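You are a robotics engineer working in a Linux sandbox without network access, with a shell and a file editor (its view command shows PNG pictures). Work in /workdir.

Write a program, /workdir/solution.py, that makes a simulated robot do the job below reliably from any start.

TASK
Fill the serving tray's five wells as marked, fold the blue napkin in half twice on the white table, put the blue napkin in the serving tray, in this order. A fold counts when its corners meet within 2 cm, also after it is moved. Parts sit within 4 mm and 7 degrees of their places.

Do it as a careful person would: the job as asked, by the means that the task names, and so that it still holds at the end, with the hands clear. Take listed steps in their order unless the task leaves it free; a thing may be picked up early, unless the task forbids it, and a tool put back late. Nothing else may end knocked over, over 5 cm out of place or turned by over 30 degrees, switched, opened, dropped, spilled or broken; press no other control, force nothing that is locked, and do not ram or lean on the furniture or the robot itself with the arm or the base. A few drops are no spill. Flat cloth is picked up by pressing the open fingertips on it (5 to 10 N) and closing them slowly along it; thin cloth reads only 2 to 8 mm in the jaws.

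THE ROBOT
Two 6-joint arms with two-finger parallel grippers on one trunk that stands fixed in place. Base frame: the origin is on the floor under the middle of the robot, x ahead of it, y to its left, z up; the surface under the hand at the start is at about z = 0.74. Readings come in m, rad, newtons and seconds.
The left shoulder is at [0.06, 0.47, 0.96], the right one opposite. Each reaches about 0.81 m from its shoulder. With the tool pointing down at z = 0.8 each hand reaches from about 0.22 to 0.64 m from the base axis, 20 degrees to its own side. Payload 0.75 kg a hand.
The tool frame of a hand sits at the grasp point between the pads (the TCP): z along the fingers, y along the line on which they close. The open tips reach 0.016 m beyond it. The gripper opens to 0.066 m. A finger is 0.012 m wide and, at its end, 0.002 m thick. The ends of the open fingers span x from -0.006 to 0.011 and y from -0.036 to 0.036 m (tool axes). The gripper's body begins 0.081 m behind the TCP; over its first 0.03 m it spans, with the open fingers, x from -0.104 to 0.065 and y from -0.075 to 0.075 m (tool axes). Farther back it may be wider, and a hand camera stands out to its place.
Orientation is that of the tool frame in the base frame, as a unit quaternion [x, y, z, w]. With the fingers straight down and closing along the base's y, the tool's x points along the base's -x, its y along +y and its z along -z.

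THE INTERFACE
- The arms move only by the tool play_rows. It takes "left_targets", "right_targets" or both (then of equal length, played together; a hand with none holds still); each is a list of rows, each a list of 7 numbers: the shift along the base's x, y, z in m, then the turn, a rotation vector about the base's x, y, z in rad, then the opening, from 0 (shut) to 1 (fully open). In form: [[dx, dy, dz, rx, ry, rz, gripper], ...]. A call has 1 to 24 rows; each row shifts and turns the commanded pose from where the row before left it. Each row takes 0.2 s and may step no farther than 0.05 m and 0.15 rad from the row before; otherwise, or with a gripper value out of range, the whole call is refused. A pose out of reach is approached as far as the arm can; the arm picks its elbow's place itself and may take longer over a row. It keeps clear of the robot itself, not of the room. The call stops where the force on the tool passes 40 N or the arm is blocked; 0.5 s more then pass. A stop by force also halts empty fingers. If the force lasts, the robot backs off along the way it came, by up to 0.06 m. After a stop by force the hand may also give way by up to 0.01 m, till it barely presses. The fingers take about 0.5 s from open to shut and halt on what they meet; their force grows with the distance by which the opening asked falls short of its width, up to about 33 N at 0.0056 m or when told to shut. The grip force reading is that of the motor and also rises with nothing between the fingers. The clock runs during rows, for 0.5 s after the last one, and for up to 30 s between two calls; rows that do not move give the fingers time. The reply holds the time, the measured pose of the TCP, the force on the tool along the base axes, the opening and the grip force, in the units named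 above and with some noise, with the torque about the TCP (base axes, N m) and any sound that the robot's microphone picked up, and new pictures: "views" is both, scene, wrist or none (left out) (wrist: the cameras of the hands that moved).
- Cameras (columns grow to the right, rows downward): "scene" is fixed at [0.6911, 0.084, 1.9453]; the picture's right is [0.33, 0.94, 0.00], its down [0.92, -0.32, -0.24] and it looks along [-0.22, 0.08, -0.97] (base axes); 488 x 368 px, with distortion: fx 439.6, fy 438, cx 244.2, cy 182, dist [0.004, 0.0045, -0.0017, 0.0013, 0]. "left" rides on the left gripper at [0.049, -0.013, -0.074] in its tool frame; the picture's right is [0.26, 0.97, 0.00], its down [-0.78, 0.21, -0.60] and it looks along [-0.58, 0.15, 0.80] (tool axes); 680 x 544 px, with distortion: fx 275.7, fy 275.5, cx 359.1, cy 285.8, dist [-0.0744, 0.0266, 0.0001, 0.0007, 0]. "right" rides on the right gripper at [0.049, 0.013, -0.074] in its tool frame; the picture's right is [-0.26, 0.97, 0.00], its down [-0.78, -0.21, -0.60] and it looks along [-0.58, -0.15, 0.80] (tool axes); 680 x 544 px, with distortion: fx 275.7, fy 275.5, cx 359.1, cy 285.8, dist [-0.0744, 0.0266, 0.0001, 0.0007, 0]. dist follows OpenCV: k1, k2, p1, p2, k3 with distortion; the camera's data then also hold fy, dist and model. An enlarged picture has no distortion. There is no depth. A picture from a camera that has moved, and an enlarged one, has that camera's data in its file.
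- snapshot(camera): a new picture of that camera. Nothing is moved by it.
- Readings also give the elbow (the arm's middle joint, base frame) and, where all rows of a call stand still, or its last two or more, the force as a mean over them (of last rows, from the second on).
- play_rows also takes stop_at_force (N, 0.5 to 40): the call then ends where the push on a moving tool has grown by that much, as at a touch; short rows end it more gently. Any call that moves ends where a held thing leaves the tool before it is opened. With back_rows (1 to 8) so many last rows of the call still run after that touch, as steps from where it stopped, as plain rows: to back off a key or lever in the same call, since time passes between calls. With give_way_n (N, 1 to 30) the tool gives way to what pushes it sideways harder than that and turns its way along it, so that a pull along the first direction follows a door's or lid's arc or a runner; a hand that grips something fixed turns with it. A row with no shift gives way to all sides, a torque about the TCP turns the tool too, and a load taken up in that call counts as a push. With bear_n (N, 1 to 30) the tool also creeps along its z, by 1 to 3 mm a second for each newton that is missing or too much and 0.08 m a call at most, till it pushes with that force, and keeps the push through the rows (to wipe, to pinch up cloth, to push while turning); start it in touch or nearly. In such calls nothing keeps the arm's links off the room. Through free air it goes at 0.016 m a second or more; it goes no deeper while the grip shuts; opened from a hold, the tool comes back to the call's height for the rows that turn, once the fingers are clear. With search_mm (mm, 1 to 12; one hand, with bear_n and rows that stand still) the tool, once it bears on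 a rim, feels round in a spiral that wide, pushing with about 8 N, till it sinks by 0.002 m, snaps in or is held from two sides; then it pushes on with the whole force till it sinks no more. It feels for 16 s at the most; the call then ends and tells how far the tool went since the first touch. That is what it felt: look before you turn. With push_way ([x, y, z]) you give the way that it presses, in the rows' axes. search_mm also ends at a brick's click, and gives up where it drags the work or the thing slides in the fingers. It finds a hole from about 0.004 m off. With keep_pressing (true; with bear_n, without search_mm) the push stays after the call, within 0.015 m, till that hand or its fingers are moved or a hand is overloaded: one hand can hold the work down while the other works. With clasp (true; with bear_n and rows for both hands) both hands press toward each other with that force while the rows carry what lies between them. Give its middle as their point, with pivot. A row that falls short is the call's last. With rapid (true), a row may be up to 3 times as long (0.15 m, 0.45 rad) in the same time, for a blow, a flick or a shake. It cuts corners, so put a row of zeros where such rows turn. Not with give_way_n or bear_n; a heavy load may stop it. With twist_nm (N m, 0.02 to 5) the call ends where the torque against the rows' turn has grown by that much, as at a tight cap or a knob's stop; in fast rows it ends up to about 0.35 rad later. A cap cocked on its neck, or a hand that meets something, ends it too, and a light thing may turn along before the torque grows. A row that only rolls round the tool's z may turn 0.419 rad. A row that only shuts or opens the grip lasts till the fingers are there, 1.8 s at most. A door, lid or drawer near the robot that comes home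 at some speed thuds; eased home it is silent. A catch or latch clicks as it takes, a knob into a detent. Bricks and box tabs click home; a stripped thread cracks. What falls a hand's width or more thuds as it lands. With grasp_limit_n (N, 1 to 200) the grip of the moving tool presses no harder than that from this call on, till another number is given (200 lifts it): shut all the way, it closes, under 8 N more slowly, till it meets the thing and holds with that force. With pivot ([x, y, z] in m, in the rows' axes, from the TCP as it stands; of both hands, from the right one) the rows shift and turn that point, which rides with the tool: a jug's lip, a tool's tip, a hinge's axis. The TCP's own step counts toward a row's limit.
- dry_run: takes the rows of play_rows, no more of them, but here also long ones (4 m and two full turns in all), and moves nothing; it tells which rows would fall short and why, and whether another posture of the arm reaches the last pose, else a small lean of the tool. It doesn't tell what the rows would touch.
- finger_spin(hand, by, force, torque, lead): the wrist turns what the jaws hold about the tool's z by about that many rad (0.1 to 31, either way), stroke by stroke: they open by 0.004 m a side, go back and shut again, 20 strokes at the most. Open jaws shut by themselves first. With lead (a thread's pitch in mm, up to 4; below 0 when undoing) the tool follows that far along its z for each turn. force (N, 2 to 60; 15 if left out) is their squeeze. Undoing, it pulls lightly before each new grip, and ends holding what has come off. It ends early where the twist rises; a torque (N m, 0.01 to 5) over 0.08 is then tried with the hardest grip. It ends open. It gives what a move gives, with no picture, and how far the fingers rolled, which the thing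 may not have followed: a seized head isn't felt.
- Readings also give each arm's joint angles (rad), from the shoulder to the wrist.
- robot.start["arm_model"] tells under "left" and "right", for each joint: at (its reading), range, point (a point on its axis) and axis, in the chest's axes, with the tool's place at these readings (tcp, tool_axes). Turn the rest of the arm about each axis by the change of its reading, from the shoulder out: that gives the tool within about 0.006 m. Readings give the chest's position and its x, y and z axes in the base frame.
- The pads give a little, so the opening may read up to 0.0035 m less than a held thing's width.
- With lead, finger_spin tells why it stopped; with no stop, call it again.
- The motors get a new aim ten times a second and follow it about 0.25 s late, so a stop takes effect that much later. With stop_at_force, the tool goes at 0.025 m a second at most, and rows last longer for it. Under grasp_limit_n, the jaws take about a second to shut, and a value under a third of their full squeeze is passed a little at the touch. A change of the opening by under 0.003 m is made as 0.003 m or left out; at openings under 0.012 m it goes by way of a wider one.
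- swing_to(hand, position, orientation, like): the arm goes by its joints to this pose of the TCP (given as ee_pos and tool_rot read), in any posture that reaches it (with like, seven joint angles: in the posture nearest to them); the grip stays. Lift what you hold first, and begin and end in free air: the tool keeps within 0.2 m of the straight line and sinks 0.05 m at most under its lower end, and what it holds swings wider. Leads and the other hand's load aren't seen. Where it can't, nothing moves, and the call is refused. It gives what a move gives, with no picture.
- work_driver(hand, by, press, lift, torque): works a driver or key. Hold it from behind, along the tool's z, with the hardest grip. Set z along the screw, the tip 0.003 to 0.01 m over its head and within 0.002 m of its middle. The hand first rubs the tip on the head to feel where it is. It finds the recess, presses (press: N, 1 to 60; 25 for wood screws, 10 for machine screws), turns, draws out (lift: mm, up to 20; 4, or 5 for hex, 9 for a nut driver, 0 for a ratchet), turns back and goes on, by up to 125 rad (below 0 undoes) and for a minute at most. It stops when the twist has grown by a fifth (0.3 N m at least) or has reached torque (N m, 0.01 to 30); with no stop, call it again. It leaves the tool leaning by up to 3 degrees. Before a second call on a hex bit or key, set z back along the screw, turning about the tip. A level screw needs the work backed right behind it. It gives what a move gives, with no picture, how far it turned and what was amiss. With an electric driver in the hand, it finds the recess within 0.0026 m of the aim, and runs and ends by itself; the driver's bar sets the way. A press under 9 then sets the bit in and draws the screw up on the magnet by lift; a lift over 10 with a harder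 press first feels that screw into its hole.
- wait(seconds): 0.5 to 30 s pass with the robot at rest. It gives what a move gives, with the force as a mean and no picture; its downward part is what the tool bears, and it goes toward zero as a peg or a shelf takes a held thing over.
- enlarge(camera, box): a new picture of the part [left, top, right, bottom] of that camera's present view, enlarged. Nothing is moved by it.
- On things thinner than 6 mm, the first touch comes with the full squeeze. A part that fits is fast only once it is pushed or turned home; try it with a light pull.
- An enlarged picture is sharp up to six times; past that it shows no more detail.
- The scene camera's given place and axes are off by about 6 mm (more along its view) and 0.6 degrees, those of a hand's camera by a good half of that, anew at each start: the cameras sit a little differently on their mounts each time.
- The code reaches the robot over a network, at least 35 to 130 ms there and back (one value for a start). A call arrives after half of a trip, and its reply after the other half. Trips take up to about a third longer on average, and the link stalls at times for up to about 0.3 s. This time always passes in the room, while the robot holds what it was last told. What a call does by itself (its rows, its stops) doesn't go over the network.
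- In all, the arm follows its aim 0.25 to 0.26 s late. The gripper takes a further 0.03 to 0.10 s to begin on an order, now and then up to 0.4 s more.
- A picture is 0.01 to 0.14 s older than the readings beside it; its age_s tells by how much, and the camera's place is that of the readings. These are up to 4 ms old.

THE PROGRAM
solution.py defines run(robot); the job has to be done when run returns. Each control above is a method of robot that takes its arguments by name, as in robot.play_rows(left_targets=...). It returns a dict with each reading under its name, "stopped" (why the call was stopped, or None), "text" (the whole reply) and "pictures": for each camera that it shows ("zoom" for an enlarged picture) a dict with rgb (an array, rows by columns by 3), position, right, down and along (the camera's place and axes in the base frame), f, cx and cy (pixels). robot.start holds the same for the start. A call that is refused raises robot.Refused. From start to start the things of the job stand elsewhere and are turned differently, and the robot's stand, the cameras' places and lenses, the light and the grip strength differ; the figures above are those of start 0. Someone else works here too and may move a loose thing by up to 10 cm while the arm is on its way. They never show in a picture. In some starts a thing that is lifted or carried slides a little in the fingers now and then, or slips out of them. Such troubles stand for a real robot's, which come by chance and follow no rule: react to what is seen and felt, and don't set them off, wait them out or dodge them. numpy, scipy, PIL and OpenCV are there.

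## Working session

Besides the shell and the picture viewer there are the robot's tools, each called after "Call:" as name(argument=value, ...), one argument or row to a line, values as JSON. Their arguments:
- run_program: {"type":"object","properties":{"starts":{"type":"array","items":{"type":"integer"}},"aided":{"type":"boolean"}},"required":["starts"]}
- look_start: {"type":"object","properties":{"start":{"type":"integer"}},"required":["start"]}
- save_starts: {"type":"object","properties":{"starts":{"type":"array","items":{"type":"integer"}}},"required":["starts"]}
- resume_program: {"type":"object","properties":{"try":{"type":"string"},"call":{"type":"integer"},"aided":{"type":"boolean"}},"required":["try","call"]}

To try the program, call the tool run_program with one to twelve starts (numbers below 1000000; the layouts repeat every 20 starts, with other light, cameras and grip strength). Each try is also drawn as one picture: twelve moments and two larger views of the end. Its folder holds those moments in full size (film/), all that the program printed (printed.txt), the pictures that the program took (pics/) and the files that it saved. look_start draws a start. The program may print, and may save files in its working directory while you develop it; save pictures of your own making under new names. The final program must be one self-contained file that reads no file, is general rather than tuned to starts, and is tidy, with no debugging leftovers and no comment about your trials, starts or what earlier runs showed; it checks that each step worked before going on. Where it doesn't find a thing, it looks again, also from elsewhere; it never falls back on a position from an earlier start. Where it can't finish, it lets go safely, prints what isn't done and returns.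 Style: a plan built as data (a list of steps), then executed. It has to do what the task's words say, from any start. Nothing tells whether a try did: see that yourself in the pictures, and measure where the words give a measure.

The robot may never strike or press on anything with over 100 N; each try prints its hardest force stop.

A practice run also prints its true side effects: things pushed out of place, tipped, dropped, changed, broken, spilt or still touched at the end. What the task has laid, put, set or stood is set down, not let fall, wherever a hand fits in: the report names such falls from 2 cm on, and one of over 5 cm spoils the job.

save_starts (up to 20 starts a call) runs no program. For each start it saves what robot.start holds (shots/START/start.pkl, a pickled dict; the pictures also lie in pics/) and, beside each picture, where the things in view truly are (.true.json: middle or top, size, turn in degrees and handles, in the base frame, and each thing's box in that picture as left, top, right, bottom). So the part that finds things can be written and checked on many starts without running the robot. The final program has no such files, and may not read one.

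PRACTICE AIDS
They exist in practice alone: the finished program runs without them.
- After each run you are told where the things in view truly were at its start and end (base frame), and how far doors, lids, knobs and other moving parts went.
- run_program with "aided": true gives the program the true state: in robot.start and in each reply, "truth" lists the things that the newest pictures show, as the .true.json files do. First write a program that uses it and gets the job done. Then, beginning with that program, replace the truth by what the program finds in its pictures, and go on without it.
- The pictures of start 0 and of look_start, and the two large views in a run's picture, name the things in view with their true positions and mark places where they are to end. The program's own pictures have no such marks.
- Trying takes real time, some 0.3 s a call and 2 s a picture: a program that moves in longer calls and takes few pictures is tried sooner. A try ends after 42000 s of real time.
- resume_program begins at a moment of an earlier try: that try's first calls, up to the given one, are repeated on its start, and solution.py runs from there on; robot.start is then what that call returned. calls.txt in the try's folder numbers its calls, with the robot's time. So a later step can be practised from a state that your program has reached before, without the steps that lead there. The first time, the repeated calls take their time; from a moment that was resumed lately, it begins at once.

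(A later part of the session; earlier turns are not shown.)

View /workdir/dev/t.png

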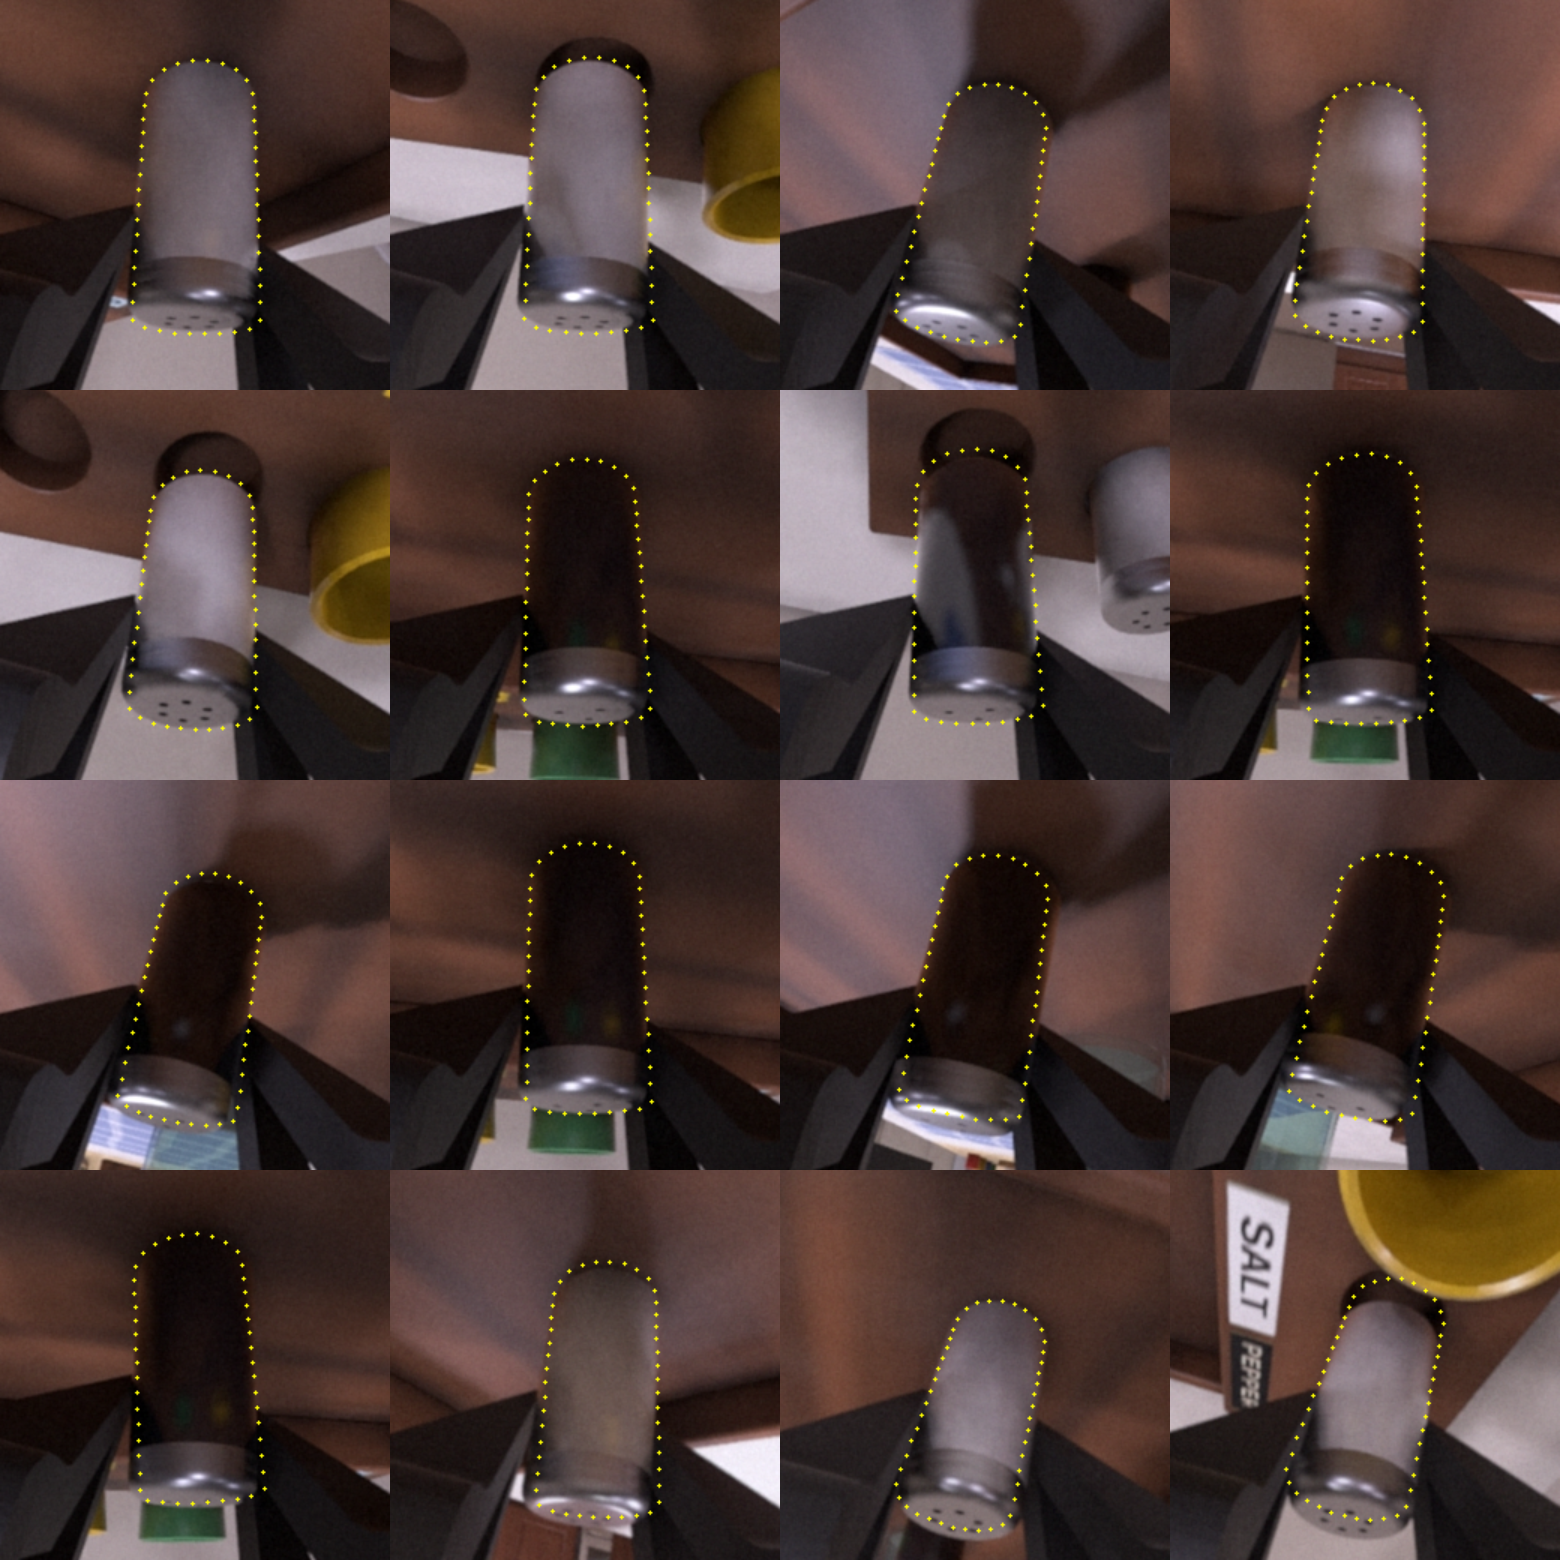

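```bash
cd /workdir && wc -l src/*.py && cat src/a_geom.py src/b_arm.py
```

```text
  250 src/a_geom.py
  425 src/b_arm.py
  165 src/c_cloth_see.py
  186 src/d_tray_see.py
  318 src/e_fill.py
  384 src/f_fold.py
   90 src/g_carry.py
   68 src/z_dev.py
 1886 total
"""Fills the serving tray's wells, folds the napkin twice and lays it in the tray."""
import re
from collections import namedtuple

import cv2
import numpy as np
from scipy import ndimage
from scipy.interpolate import CubicHermiteSpline
from scipy.optimize import least_squares
from scipy.spatial.transform import Rotation

HANDS = ("left", "right")
UP = np.array([0.0, 0.0, 1.0])
TABLE_Z = 0.74


# ---------------------------------------------------------------- geometry

def turn(vector):
    return Rotation.from_rotvec(vector).as_matrix()


def turn_vector(matrix):
    return Rotation.from_matrix(matrix[:3, :3]).as_rotvec()


def pose(position=(0, 0, 0), axes=None):
    result = np.eye(4)
    result[:3, 3] = position
    if axes is not None:
        result[:3, :3] = axes[:3, :3]
    return result


def inverse(frame):
    return pose(-frame[:3, :3].T @ frame[:3, 3], frame[:3, :3].T)


def apply(frame, points):
    return np.asarray(points, float) @ frame[:3, :3].T + frame[:3, 3]


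def nudged(frame, step, pivot=None):
    """The frame shifted by step[:3] and turned by step[3:] about the pivot (default: its origin)."""
    pivot = frame[:3, 3] if pivot is None else pivot
    rotation = turn(step[3:6])
    return pose(pivot + step[:3] + rotation @ (frame[:3, 3] - pivot), rotation @ frame[:3, :3])


def gap(frame, other):
    """The step that takes the frame to the other one."""
    return np.r_[other[:3, 3] - frame[:3, 3], turn_vector(other[:3, :3] @ frame[:3, :3].T)]


def unit(vectors):
    return vectors / (np.linalg.norm(vectors, axis=-1, keepdims=True) + 1e-12)


def heading(vector):
    return np.arctan2(vector[1], vector[0])


def level(angle):
    return np.array([np.cos(angle), np.sin(angle), 0.0])


def wrap(angle):
    return (angle + np.pi) % (2 * np.pi) - np.pi


def pointing_down(yaw, lean=0.0):
    """Tool axes with the hand camera facing along yaw and the fingers leaning that way."""
    return turn(UP * yaw) @ turn([0, -lean, 0]) @ np.diag([-1.0, 1.0, -1.0])


def grid(*axes):
    return np.stack(np.meshgrid(*axes, indexing="ij"), -1).reshape(-1, len(axes))


# ---------------------------------------------------------------- pictures

class View:
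    """A picture together with its lens and the place of its camera."""

    def __init__(self, picture):
        self.rgb = np.asarray(picture["rgb"], np.float32)
        self.size = np.array(self.rgb.shape[1::-1])
        axes = np.stack([picture["right"], picture["down"], picture["along"]], 1)
        self.camera = pose(picture["position"], Rotation.from_matrix(axes).as_matrix())
        self.focal = np.array([picture["f"], picture.get("fy", picture["f"])])
        self.middle = np.array([picture["cx"], picture["cy"]])
        self.dist = np.array(picture.get("dist", np.zeros(5)), float)
        self.hidden = np.zeros(self.rgb.shape[:2], np.uint8)
        self.white = np.percentile(self.rgb[::4, ::4, 1], 95)
        self._blurred = {}

    def project(self, points, camera=None):
        local = apply(inverse(self.camera if camera is None else camera), points)
        return self.pixels(local)

    def pixels(self, local):
        depth = np.maximum(local[..., 2], 0.3 * np.linalg.norm(local, axis=-1))
        x, y = local[..., 0] / depth, local[..., 1] / depth
        k1, k2, p1, p2, k3 = self.dist
        r = x * x + y * y
        gain = 1 + r * (k1 + r * (k2 + r * k3))
        bent = np.stack([x * gain + 2 * p1 * x * y + p2 * (r + 2 * x * x),
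                         y * gain + p1 * (r + 2 * y * y) + 2 * p2 * x * y], -1)
        return bent * self.focal + self.middle

    def on_plane(self, pixels, height, camera=None):
        camera = self.camera if camera is None else camera
        flat = (np.asarray(pixels, float).reshape(-1, 1, 2) - self.middle) / self.focal
        flat = cv2.undistortPoints(flat, np.eye(3), self.dist).reshape(-1, 2)
        rays = np.c_[flat, np.ones(len(flat))] @ camera[:3, :3].T
        return camera[:3, 3] + rays * ((height - camera[2, 3]) / rays[:, 2:])

    def sees(self, pixels, margin=3):
        inside = ((pixels > margin) & (pixels < self.size - 1 - margin)).all(-1)
        index = np.clip(pixels, 0, self.size - 1).astype(int)
        return inside & (self.hidden[index[..., 1], index[..., 0]] == 0)

    def colour(self, pixels, blur=0.7):
        if blur not in self._blurred:
            self._blurred[blur] = cv2.GaussianBlur(self.rgb, (0, 0), blur)
        return sample(self._blurred[blur], pixels)


def sample(image, pixels):
    """The image's values at these pixel positions, interpolated."""
    flat = np.asarray(pixels, np.float32).reshape(-1, 2)
    padded = np.pad(flat, ((0, -len(flat) % 1024 or 1024 * (len(flat) == 0)), (0, 0))).reshape(-1, 1024, 2)
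    values = cv2.remap(image, padded, None, cv2.INTER_LINEAR, borderMode=cv2.BORDER_REPLICATE)
    return values.reshape(-1, *image.shape[2:])[:len(flat)].reshape(*np.shape(pixels)[:-1], *image.shape[2:])


class Edges:
    """Points on a thing's edges, each with its direction and its look.

    A look is the change of log colour from the edge's left to its right, then the least brightness of its lighter
    side as a share of the picture's white.
    """

    def __init__(self, points=(), tangents=(), looks=()):
        self.points, self.tangents = np.reshape(points, (-1, 3)), np.reshape(tangents, (-1, 3))
        self.looks = np.reshape(looks, (-1, 4))

    def __len__(self):
        return len(self.points)

    def __add__(self, other):
        return Edges(np.r_[self.points, other.points], np.r_[self.tangents, other.tangents],
                     np.r_[self.looks, other.looks])

    def __getitem__(self, index):
        return Edges(self.points[index], self.tangents[index], self.looks[index])

    def moved(self, frame):
        return Edges(apply(frame, self.points), self.tangents @ frame[:3, :3].T, self.looks)

    @staticmethod
    def line(start, end, look, count):
        start, end = np.array(start, float), np.array(end, float)
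        shares = (np.arange(count)[:, None] + 1) / (count + 1)
        return Edges(start + shares * (end - start), [unit(end - start)] * count, [look] * count)

    @staticmethod
    def circle(middle, radius, look, count):
        angles = np.arange(count) * 2 * np.pi / count
        radial = np.stack([np.cos(angles), np.sin(angles), 0 * angles], 1)
        return Edges(middle + radius * radial, np.cross(UP, radial), [look] * count)

    def in_picture(self, view, camera):
        """Pixel positions, and the unit normals that point to each edge's right."""
        pixels = view.project(self.points, camera)
        along = unit(view.project(self.points + 1e-4 * self.tangents, camera) - pixels)
        return pixels, np.stack([-along[:, 1], along[:, 0]], 1)


def likeness(view, left, right, looks):
    """Near 1 where the colours left and right of an edge have the expected look, 0 or less where they don't."""
    seen, expected = np.log((right + 8) / (left + 8)), looks[..., :3]
    dot = np.einsum("...i,...i", seen, expected)
    power = (expected ** 2).sum(-1)
    astray = np.maximum(np.einsum("...i,...i", seen, seen) - dot ** 2 / power, 0) / power
    score = np.clip(dot / power, -0.3, 1.0) - 1.5 * np.minimum(np.sqrt(astray), 0.4) * (dot > 0)
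    light = np.maximum(left[..., 1], right[..., 1]) >= looks[..., 3] * view.white
    return np.where(light, score, np.minimum(score, 0))


def locate_edges(view, edges, camera, radius):
    """Where each edge lies in the picture, sought along its normal; also which were in view and which were found."""
    pixels, normals = edges.in_picture(view, camera)
    offsets = np.arange(-radius - 2, radius + 2.01, 0.5)
    colours = view.colour(pixels[:, None] + normals[:, None] * offsets[:, None])
    score = likeness(view, colours[:, :-8], colours[:, 8:], edges.looks[:, None])
    slope = np.maximum(((colours[:, 6:-2] - colours[:, 2:-6]) * unit(edges.looks[:, None, :3])).sum(-1), 0)
    offsets = offsets[4:-4]
    merit = np.maximum(score, 0) * np.sqrt(slope) * np.exp(-0.5 * (offsets / (radius + 1)) ** 2)
    best = merit.argmax(1)
    near = slope * (abs(offsets - offsets[best][:, None]) <= 2)
    weights = np.maximum(near - 0.6 * near.max(1, keepdims=True), 0) + 1e-9 * (offsets == offsets[best][:, None])
    shift = (weights * offsets).sum(1) / weights.sum(1)
    visible = view.sees(pixels + 3 * normals) & view.sees(pixels - 3 * normals)
    found = visible & (score[np.arange(len(best)), best] > 0.25) & (abs(shift) < radius - 0.25)
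    return pixels + normals * shift[:, None], normals, visible, found


class Fit:
    """Parameters refined till a model's edges lie on those of a picture.

    edges_at(parameters) gives the edges and camera_at(parameters) the camera's pose among them. The parameters are
    scaled so that each is expected to be about 1 or less, and are held toward zero by that much.
    """

    def __init__(self, view, edges_at, camera_at, guess, radii=(8, 5, 3, 3)):
        x = np.array(guess, float)
        for radius in radii:
            targets, normals, visible, found = locate_edges(view, edges_at(x), camera_at(x), radius)

            def misfit(y):
                return ((view.project(edges_at(y).points, camera_at(y)) - targets) * normals).sum(1)[found]

            errors = misfit(x)
            slopes = np.stack([(misfit(x + 1e-3 * row) - errors) * 1e3 for row in np.eye(len(x))], 1)
            for _ in range(4):
                weights = 1 / (1 + (errors / (0.25 * radius)) ** 2) / 1.5 ** 2
                normal = slopes.T @ (slopes * weights[:, None]) + np.eye(len(x))
                x -= np.linalg.solve(normal, slopes.T @ (weights * errors) + x)
                errors = misfit(x)
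        self.x, self.covariance = x, np.linalg.inv(normal)
        self.count = int((abs(errors) < 1.2).sum())
        self.share = self.count / max(visible.sum(), 1)


def best_camera(view, edges, camera, pivot, steps, width):
    """Of the camera's poses after these steps about the pivot, the one under which the edges match best."""
    edges = edges[view.sees(view.project(edges.points, camera), -20)]
    if len(edges) < 10:
        return camera
    edges = edges[::len(edges) // 200 + 1]
    _, normals = edges.in_picture(view, camera)
    scores = []
    for chunk in np.array_split(steps, len(steps) // 400 + 1):
        turns = Rotation.from_rotvec(chunk[:, 3:]).as_matrix()
        places = pivot + chunk[:, :3] + turns @ (camera[:3, 3] - pivot)
        pixels = view.pixels((edges.points - places[:, None]) @ (turns @ camera[:3, :3]))
        left, right = (view.colour(pixels + side * width * normals, width / 2) for side in (-1, 1))
        scores.append((likeness(view, left, right, edges.looks) * view.sees(pixels)).sum(1))
    return nudged(camera, steps[np.concatenate(scores).argmax()], pivot)


# ---------------------------------------------------------------- the arms

FULL_OPENING = 0.066
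TIP = np.array([0.0035, 0.0, 0.016])
FINGER_OUTLINE = np.array([[0.01593, 0.01748, -0.02], [0.00856, 0.0005, 0.01757],
                           [-0.00134, 0.00007, 0.01647], [-0.02433, 0.00638, -0.048]])
FINGER_LOOK = (1.0, 0.9, 0.9, 0.0)
MOVING_JOINTS = [0, 1, 3, 4, 5, 6]
LONGEST_SPAN = 0.586


class Trouble(Exception):
    """A step did not work out."""


def finger_outlines(width):
    return [(FINGER_OUTLINE + [0, width / 2, 0]) * [1, side, 1] for side in (-1, 1)]


def finger_edges(width):
    edges = Edges()
    for outline in finger_outlines(width):
        for index, count in enumerate((14, 5, 20)):
            ends = outline[index:index + 2]
            edges += Edges.line(*(ends if outline[0, 1] > 0 else ends[::-1]), FINGER_LOOK, count)
    return edges


class Arm:
    """One arm: its kinematics, and what the pictures have shown of how its tool truly lies.

    The error of the readings is put down to offsets of the six joints, of the tool on the wrist, and of the whole arm
    in the scene camera's frame. Each fitted hand picture refines these offsets.
    """

    SPREAD = np.r_[0.012, 0.012, 0.015, 0.03, 0.025, 0.04, [0.001] * 3, 0.004, 0.004, 0.01, 0.015, 0.015, 0.002, 0.012]
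    UNEXPLAINED = np.r_[[0.001] * 3, [0.003] * 3]

    def __init__(self, name, start):
        self.name, self.hand = name, 1 if name == "right" else -1
        model = start["arm_model"][name]
        chest = pose(start["chest position"], np.array(start["chest axes"]).T)
        self.joint_points = apply(chest, np.array(model["point"])[MOVING_JOINTS])
        self.joint_axes = unit(np.array(model["axis"])[MOVING_JOINTS] @ chest[:3, :3].T)
        self.rest_angles = np.array(model["at"])[MOVING_JOINTS]
        self.limits = np.array(model["range"])[MOVING_JOINTS]
        self.rest_tool = chest @ pose(model["tcp"], Rotation.from_matrix(np.array(model["tool_axes"]).T).as_matrix())
        self.shoulder = self.joint_points[1]
        self.wrist = apply(inverse(self.rest_tool), self.joint_points[4])
        self.offsets = np.zeros(len(self.SPREAD))
        self.covariance = np.diag(self.SPREAD ** 2)
        self.extra = np.zeros(6)
        self.read(start)
        self.senses = np.zeros(6)
        self.restart(nudged(self.reading, 0.85 * self.lead(self.angles)))
        self.opening = min(self.width, FULL_OPENING)
        self.mount = inverse(self.reading) @ View(start["pictures"][name]).camera
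        self.mount_share = 0.5

    def read(self, reply):
        name = self.name
        self.reading = pose(reply[name + "_ee_pos"], Rotation.from_quat(reply[name + "_tool_rot"]).as_matrix())
        self.angles = np.array(reply[name + "_joint angles"])[MOVING_JOINTS]
        self.width = reply[name + "_width"]
        self.force = np.array(reply.get(name + "_mean force", reply[name + "_contact_force"]))
        self.torque = np.array(reply[name + "_wrist_torque"])

    def restart(self, command):
        """Takes note that the robot holds this command and has come to rest."""
        self.command, self.aim, self.trim = command, self.reading, np.zeros(6)

    def correct(self):
        """Takes what the arm has fallen short of its aim as something to make up for in the next short moves."""
        self.trim, self.aim = self.trim + gap(self.reading, self.aim), self.reading

    def lead(self, angles):
        """How far the command has to be ahead of the reading to make up for weight and for the joints' friction."""
        tool, slopes = self.kinematics(angles)
        lever = -slopes[2] - np.cross(slopes[3:].T, tool[:3, :3] @ self.wrist)[:, 2]
        sag = [0, 3.02 * lever[1] - 0.23, 0.98 * lever[2] + 0.21, 0, 0.04 - 2.24 * slopes[2, 4], 0]
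        slack = np.array([0.25, 0.03 + 1.46 * lever[1], 0.47, 0.12, 0.08, 0.32])
        return slopes @ np.radians(0.9 * slack * self.senses - sag)

    def rows(self, plan, plain):
< truncated lines 347-401 >
..., tool[:3, :3] @ point).T
            angles[joints] += np.linalg.solve(moves.T @ moves + 1e-5 * np.eye(3), moves.T @ (target - apply(tool, point)))
        return self.kinematics(angles)[0]

    def wrist_way(self, angles, wrist_angles, tips):
        """Readings that take the fingertips through these points while the wrist's joints turn evenly to these angles."""
        angles, way = angles.copy(), []
        for tip, wrist in zip(tips, np.linspace(angles[3:], wrist_angles, len(tips) + 1)[1:]):
            angles[3:] = wrist
            way.append(self.bring(angles, [0, 1, 2], TIP, tip))
        return way

    def span(self, tool):
        """How far the arm is stretched; a wrist below the shoulder counts for more, as the shoulder nears its stop."""
        reach = apply(tool, self.wrist) - self.shoulder - self.shift
        return np.linalg.norm(reach) + 0.28 * max(0.0, -reach[2])

    @property
    def shift(self):
        """Where the base's origin lies by the scene camera's reckoning."""
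        return self.offsets[12:15]

    def bearing(self, point):
        return heading(point - self.shoulder)

    def reaches(self, tool, spare=0.0):
        if self.span(tool) > LONGEST_SPAN - spare:
            return False
        angles = self.angles_for(self.reading_for(tool))
        return bool((angles > self.limits[:, 0] + 0.12).all() and (angles < self.limits[:, 1] - 0.12).all())

    def leaning(self, tool, axis=None, spare=0.0):
        """This pose, leant about the fingertips (and about the axis, if given) just enough to be in reach."""
        tip = apply(tool, TIP)
        axis = np.cross(UP, level(self.bearing(tip))) if axis is None else axis
        options = [nudged(tool, np.r_[0, 0, 0, axis * angle * way], tip)
                   for angle in np.arange(0, 1.0, 0.01) for way in (1, -1)]
        fitting = [option for option in options if self.span(option) <= LONGEST_SPAN - spare]
        return fitting[0] if fitting else min(options, key=self.span)

    def effects(self, reading, angles):
        """How each of the offsets shifts and turns the tool."""
        axes = np.kron(np.eye(2), reading[:3, :3])
        about_up = np.r_[np.cross(UP, reading[:3, 3] - [0.5, 0.1, 0]), UP]
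        return np.c_[self.kinematics(angles)[1], axes, np.eye(6)[:, :3], about_up]

    @property
    def tool(self):
        """Where the tool truly is."""
        return nudged(self.reading, self.effects(self.reading, self.angles) @ self.offsets + self.extra)

    @property
    def aim_tool(self):
        """Where the tool would truly be, had it reached its aim."""
        return nudged(self.tool, gap(self.reading, self.aim))

    def reading_for(self, tool, wrist=None):
        """The reading at which the tool truly has this pose."""
        error = self.effects(tool, self.angles_for(tool, wrist)) @ self.offsets + self.extra
        return nudged(tool, -error)

    def find_mount(self, view):
        """Finds where the hand camera sits on the tool from the outline of the fingers."""
        edges = finger_edges(self.width)
        across, along = np.arange(-0.010, 0.0101, 0.0014), np.arange(-0.018, 0.0181, 0.003)
        shifts = grid(across, across, along) @ self.mount[:3, :3].T
        rough = best_camera(view, edges, self.mount, np.zeros(3), np.c_[shifts, 0 * shifts], 4)
        spread = np.r_[[0.006] * 3, [0.005] * 3]
        fit = Fit(view, lambda x: edges, lambda x: nudged(self.mount, x * spread), gap(self.mount, rough) / spread)
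        if fit.share > self.mount_share and fit.count > 40:
            self.mount, self.mount_share = nudged(self.mount, fit.x * spread), fit.share

    def view(self, picture):
        """A hand picture with the camera's true pose as far as known, and the fingers marked as hiding the rest."""
        view = View(picture)
        if self.mount_share < 0.75 and self.width > 0.06:
            self.find_mount(view)
        view.camera = self.tool @ self.mount
        for back, tip, far_tip, root in finger_outlines(self.width):
            outline = np.r_[np.linspace(tip + 1.8 * (back - tip), tip, 8),
                            np.linspace(far_tip, far_tip + 1.3 * (root - far_tip), 8)]
            pixels = view.project(outline, self.mount)
            border = view.size[0] * (tip[1] > 0)
            rest = [[pixels[-1, 0], 2 * view.size[1]], [border, 2 * view.size[1]], [border, pixels[0, 1]]]
            cv2.fillPoly(view.hidden, [np.r_[pixels, rest].astype(np.int32)], 1)
        view.hidden = cv2.dilate(view.hidden, np.ones((5, 5)))
        return view

    def take_bearings(self, view, edges_from, loose=0.0):
        """Refines the offsets from known edges in a hand picture; edges_from(eye) gives those seen from there.

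        The thing with these edges may have slid by about the distance loose. Returns how it has moved, or None if
        the edges are not found.
        """
        effects = self.effects(self.reading, self.angles)
        root = np.linalg.cholesky(self.covariance)
        expected = effects @ self.offsets
        tool = nudged(self.reading, expected)
        slides = loose * np.eye(6)[:, [0, 1, 5]] * [1, 1, 3]
        steps = np.c_[effects @ root, np.diag(self.UNEXPLAINED), slides]
        camera, guess = tool @ self.mount, np.zeros(steps.shape[1])
        edges = edges_from(camera[:3, 3])
        doubt = np.linalg.norm(steps, axis=1)
        rough = camera
        if doubt[3:].max() > 0.02 or doubt[:3].max() > 0.006:
            shifts, turns = np.arange(-0.036, 0.0361, 0.006), np.arange(-0.12, 0.121, 0.03)
            rough = best_camera(view, edges, camera, tool[:3, 3], grid(shifts, shifts, [0], [0], [0], turns), 5)
        if doubt[3:].max() > 0.012 or doubt[:3].max() > 0.003:
            shifts, turns = np.array([-0.005, 0, 0.005]), np.arange(-0.03, 0.031, 0.015)
            rough = best_camera(view, edges, rough, tool[:3, 3], grid(shifts, shifts, shifts, turns, turns, turns), 3)
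            guess = np.linalg.pinv(steps) @ gap(tool, rough @ inverse(self.mount))
        fit = Fit(view, lambda x: edges, lambda x: nudged(self.reading, expected + steps @ x) @ self.mount, guess)
        note("bearings", self.name, fit.count, round(fit.share, 2), round(np.linalg.norm(fit.x), 1), 1e3 * (steps @ fit.x), 1e3 * fit.x[-3:] * loose)
        if fit.count < 25 or fit.share < (0.3 if np.linalg.norm(fit.x) < 2 else 0.55) or np.linalg.norm(fit.x) > 6:
            return None
        size = len(self.offsets)
        self.offsets = self.offsets + root @ fit.x[:size]
        self.covariance = root @ fit.covariance[:size, :size] @ root.T + np.diag((0.01 * self.SPREAD) ** 2)
        self.extra = self.UNEXPLAINED * fit.x[size:size + 6]
        view.camera = self.tool @ self.mount
        return nudged(np.eye(4), -slides @ fit.x[-3:], self.tool[:3, 3])


def between(start, end, share):
    return nudged(start, share * gap(start, end))


def straight(start, end, step):
    """Poses from after start up to end, no farther apart than step."""
    way = gap(start, end)
    count = int(max(1, np.ceil(np.linalg.norm(way[:3]) / step), np.ceil(np.linalg.norm(way[3:]) / 0.14)))
    return [nudged(start, way * (index + 1) / count) for index in range(count)]


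def raised(tool, height):
    return pose(tool[:3, 3] + UP * height, tool)


def tip_at(point, axes):
    """The tool pose that puts the middle between the fingertips at this point."""
    return pose(point - axes[:3, :3] @ TIP, axes)


class Body:
    """The robot: moves its arms to true poses and takes its pictures."""

    def __init__(self, robot):
        self.robot = robot
        self.arms = {name: Arm(name, robot.start) for name in HANDS}
        self.left, self.right = self.arms["left"], self.arms["right"]
        self.overview = View(robot.start["pictures"]["scene"])
        self.scene_shift = np.zeros(3)
        self.pictures = {}
        for arm in self.arms.values():
            arm.view(robot.start["pictures"][arm.name])

    def play(self, ways, openings=None, **options):
        """Plays a list of readings for each arm, a row each; returns why the arms stopped early, if they did.

        An arm's opening is one number, reached gradually, or a list with one for each row. Where an arm falls a
        little short of a row, the remaining rows are played all the same.
        """
        count = max(len(way) for way in ways.values())
        plans = {}
        for arm, way in ways.items():
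            opening = (openings or {}).get(arm, arm.opening)
            widths = opening if np.ndim(opening) else np.linspace(arm.opening, opening, count + 1)[1:]
            plans[arm] = list(zip(way + way[-1:] * (count - len(way)), widths))
        done = 0
        while done < count:
            last = min(done + 24, count)
            parts = {arm: arm.rows(plan[done:last], "bear_n" in options) for arm, plan in plans.items()}
            reply = self.robot.play_rows(**{arm.name + "_targets": rows for arm, (rows, _) in parts.items()},
                                         **{key: options[key] for key in options if last == count or key != "views"})
            short = re.search(r"out of reach.*?row (\d+)", reply["text"])
            played = int(short.group(1)) if short else last - done
            done += played
            self.pictures = reply["pictures"]
            for arm in self.arms.values():
                arm.read(reply)
            for arm, plan in plans.items():
                (arm.aim, arm.opening), arm.command = plan[done - 1], parts[arm][1][played - 1]
            trace(self, reply, plans)
            astray = max(np.linalg.norm(gap(arm.reading, arm.aim)[:3]) for arm in plans)
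            for arm in plans:
                if reply["stopped"] or "bear_n" in options or f"{arm.name} hand out of" in reply["text"]:
                    arm.restart(arm.reading)
            if reply["stopped"]:
                return reply["stopped"]
            if short and astray > 0.04:
                raise Trouble("a pose is out of the arm's reach")
        return None

    def route(self, arm, tools, step):
        """Readings that lead through these true poses; a wide turn goes the way round that the wrist allows."""
        way = [arm.aim]
        for tool in tools:
            ends = way[-1], arm.reading_for(tool)
            angles = [arm.angles_for(end) for end in ends]
            stages = int(abs(angles[1][5] - angles[0][5]) // 1.8) * 2
            for share in np.arange(1, stages) / max(stages, 1):
                turned = arm.kinematics(angles[0] + share * (angles[1] - angles[0]))[0]
                way += straight(way[-1], pose(between(*ends, share)[:3, 3], turned), step)
            way += straight(way[-1], ends[1], step)
        return way[1:]

    def move(self, goals, openings=None, step=0.04, rest=0, **options):
        """Moves each arm through its true pose or list of them; the arms start together."""
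        ways = {arm: self.route(arm, goal if isinstance(goal, list) else [goal], step) for arm, goal in goals.items()}
        return self.play({arm: way + way[-1:] * rest for arm, way in ways.items()}, openings, **options)

    def glide(self, arm, tools, step, **options):
        """Moves through true poses near the straight wrist, in more rows where the joints have to turn fast."""
        coarse = [arm.aim] + self.route(arm, tools, step)
        changes = abs(np.diff([arm.angles_for(tool) for tool in coarse], axis=0)).max(1)
        way = [between(start, end, share) for start, end, change in zip(coarse, coarse[1:], changes)
               for share in np.linspace(0, 1, int(min(5, change // 0.22 + 1)) + 1)[1:]]
        stopped = self.play({arm: way + way[-1:]}, **options)
        arm.correct()
        return stopped

    def swing(self, arm, reading, wrist):
        """Goes by the joints to a reading, with the wrist bent down (1) or up (-1)."""
        angles = arm.angles_for(reading, wrist)
        arm.senses = np.clip(arm.senses + (angles - arm.angles) / 0.001, -1, 1)
        command = nudged(reading, arm.lead(angles))
        reply = self.robot.swing_to(hand=arm.name, position=command[:3, 3].tolist(),
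                                    orientation=Rotation.from_matrix(command[:3, :3]).as_quat().tolist(),
                                    like=np.insert(angles, 2, 0.0).tolist())
        self.pictures = {}
        arm.read(reply)
        arm.aim = reading
        trace(self, reply, [arm])
        arm.restart(arm.reading if reply["stopped"] else command)
        if reply["stopped"] or arm.angles[4] * wrist < 0:
            raise Trouble("the wrist did not turn over")

    def grip(self, openings, rows=1, **options):
        return self.play({arm: [arm.aim] * rows for arm in openings}, openings, **options)

    def travel(self, goals, openings=None, **options):
        """Moves through free air and notes how far each arm fell short."""
        stopped = self.move(goals, openings, rest=1, **options)
        if stopped:
            raise Trouble(f"an arm was stopped on its way ({stopped})")
        for arm in goals:
            arm.correct()

    def ease(self, arm, point, target, step=0.006, **options):
        """Brings a point of the tool's frame to a target near by, with the shoulder's lift and the wrist alone.

        The tool tilts a little, but no stiff joint has to turn back against its friction.
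        """
        angles, start, shift = arm.angles_for(arm.aim), apply(arm.aim, point), target - apply(arm.aim_tool, point)
        shares = np.linspace(0, 1, int(np.linalg.norm(shift) / step) + 2)[1:]
        way = [arm.bring(angles, [1, 3, 4], point, start + share * shift) for share in shares]
        stopped = self.play({arm: way + way[-1:]}, **options)
        arm.correct()
        return stopped

    def settle(self, goals, within=0.0015, tries=3):
        """Brings the arms to their true poses despite the joints' friction."""
        for _ in range(tries):
            self.travel(goals)
            goals = {arm: goal for arm, goal in goals.items() if np.linalg.norm(gap(arm.tool, goal)[:3]) > within}
            if not goals:
                break

    def hand_view(self, arm):
        """What the hand camera shows now."""
        if arm.name not in self.pictures:
            self.pictures.update(self.robot.snapshot(camera=arm.name)["pictures"])
        return arm.view(self.pictures[arm.name])

    def scene_view(self, points=None):
        """A new picture from the scene camera, enlarged round the points if there are any."""
        if points is None:
            view = View(self.robot.snapshot(camera="scene")["pictures"]["scene"])
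        else:
            pixels = self.overview.project(points)
            low = np.clip(pixels.min(0), 0, self.overview.size - 20)
            high = np.clip(pixels.max(0), low + 20, self.overview.size)
            view = View(self.robot.enlarge(camera="scene", box=[int(v) for v in (*low, *high)])["pictures"]["zoom"])
        view.camera[:3, 3] += self.scene_shift
        return view
```

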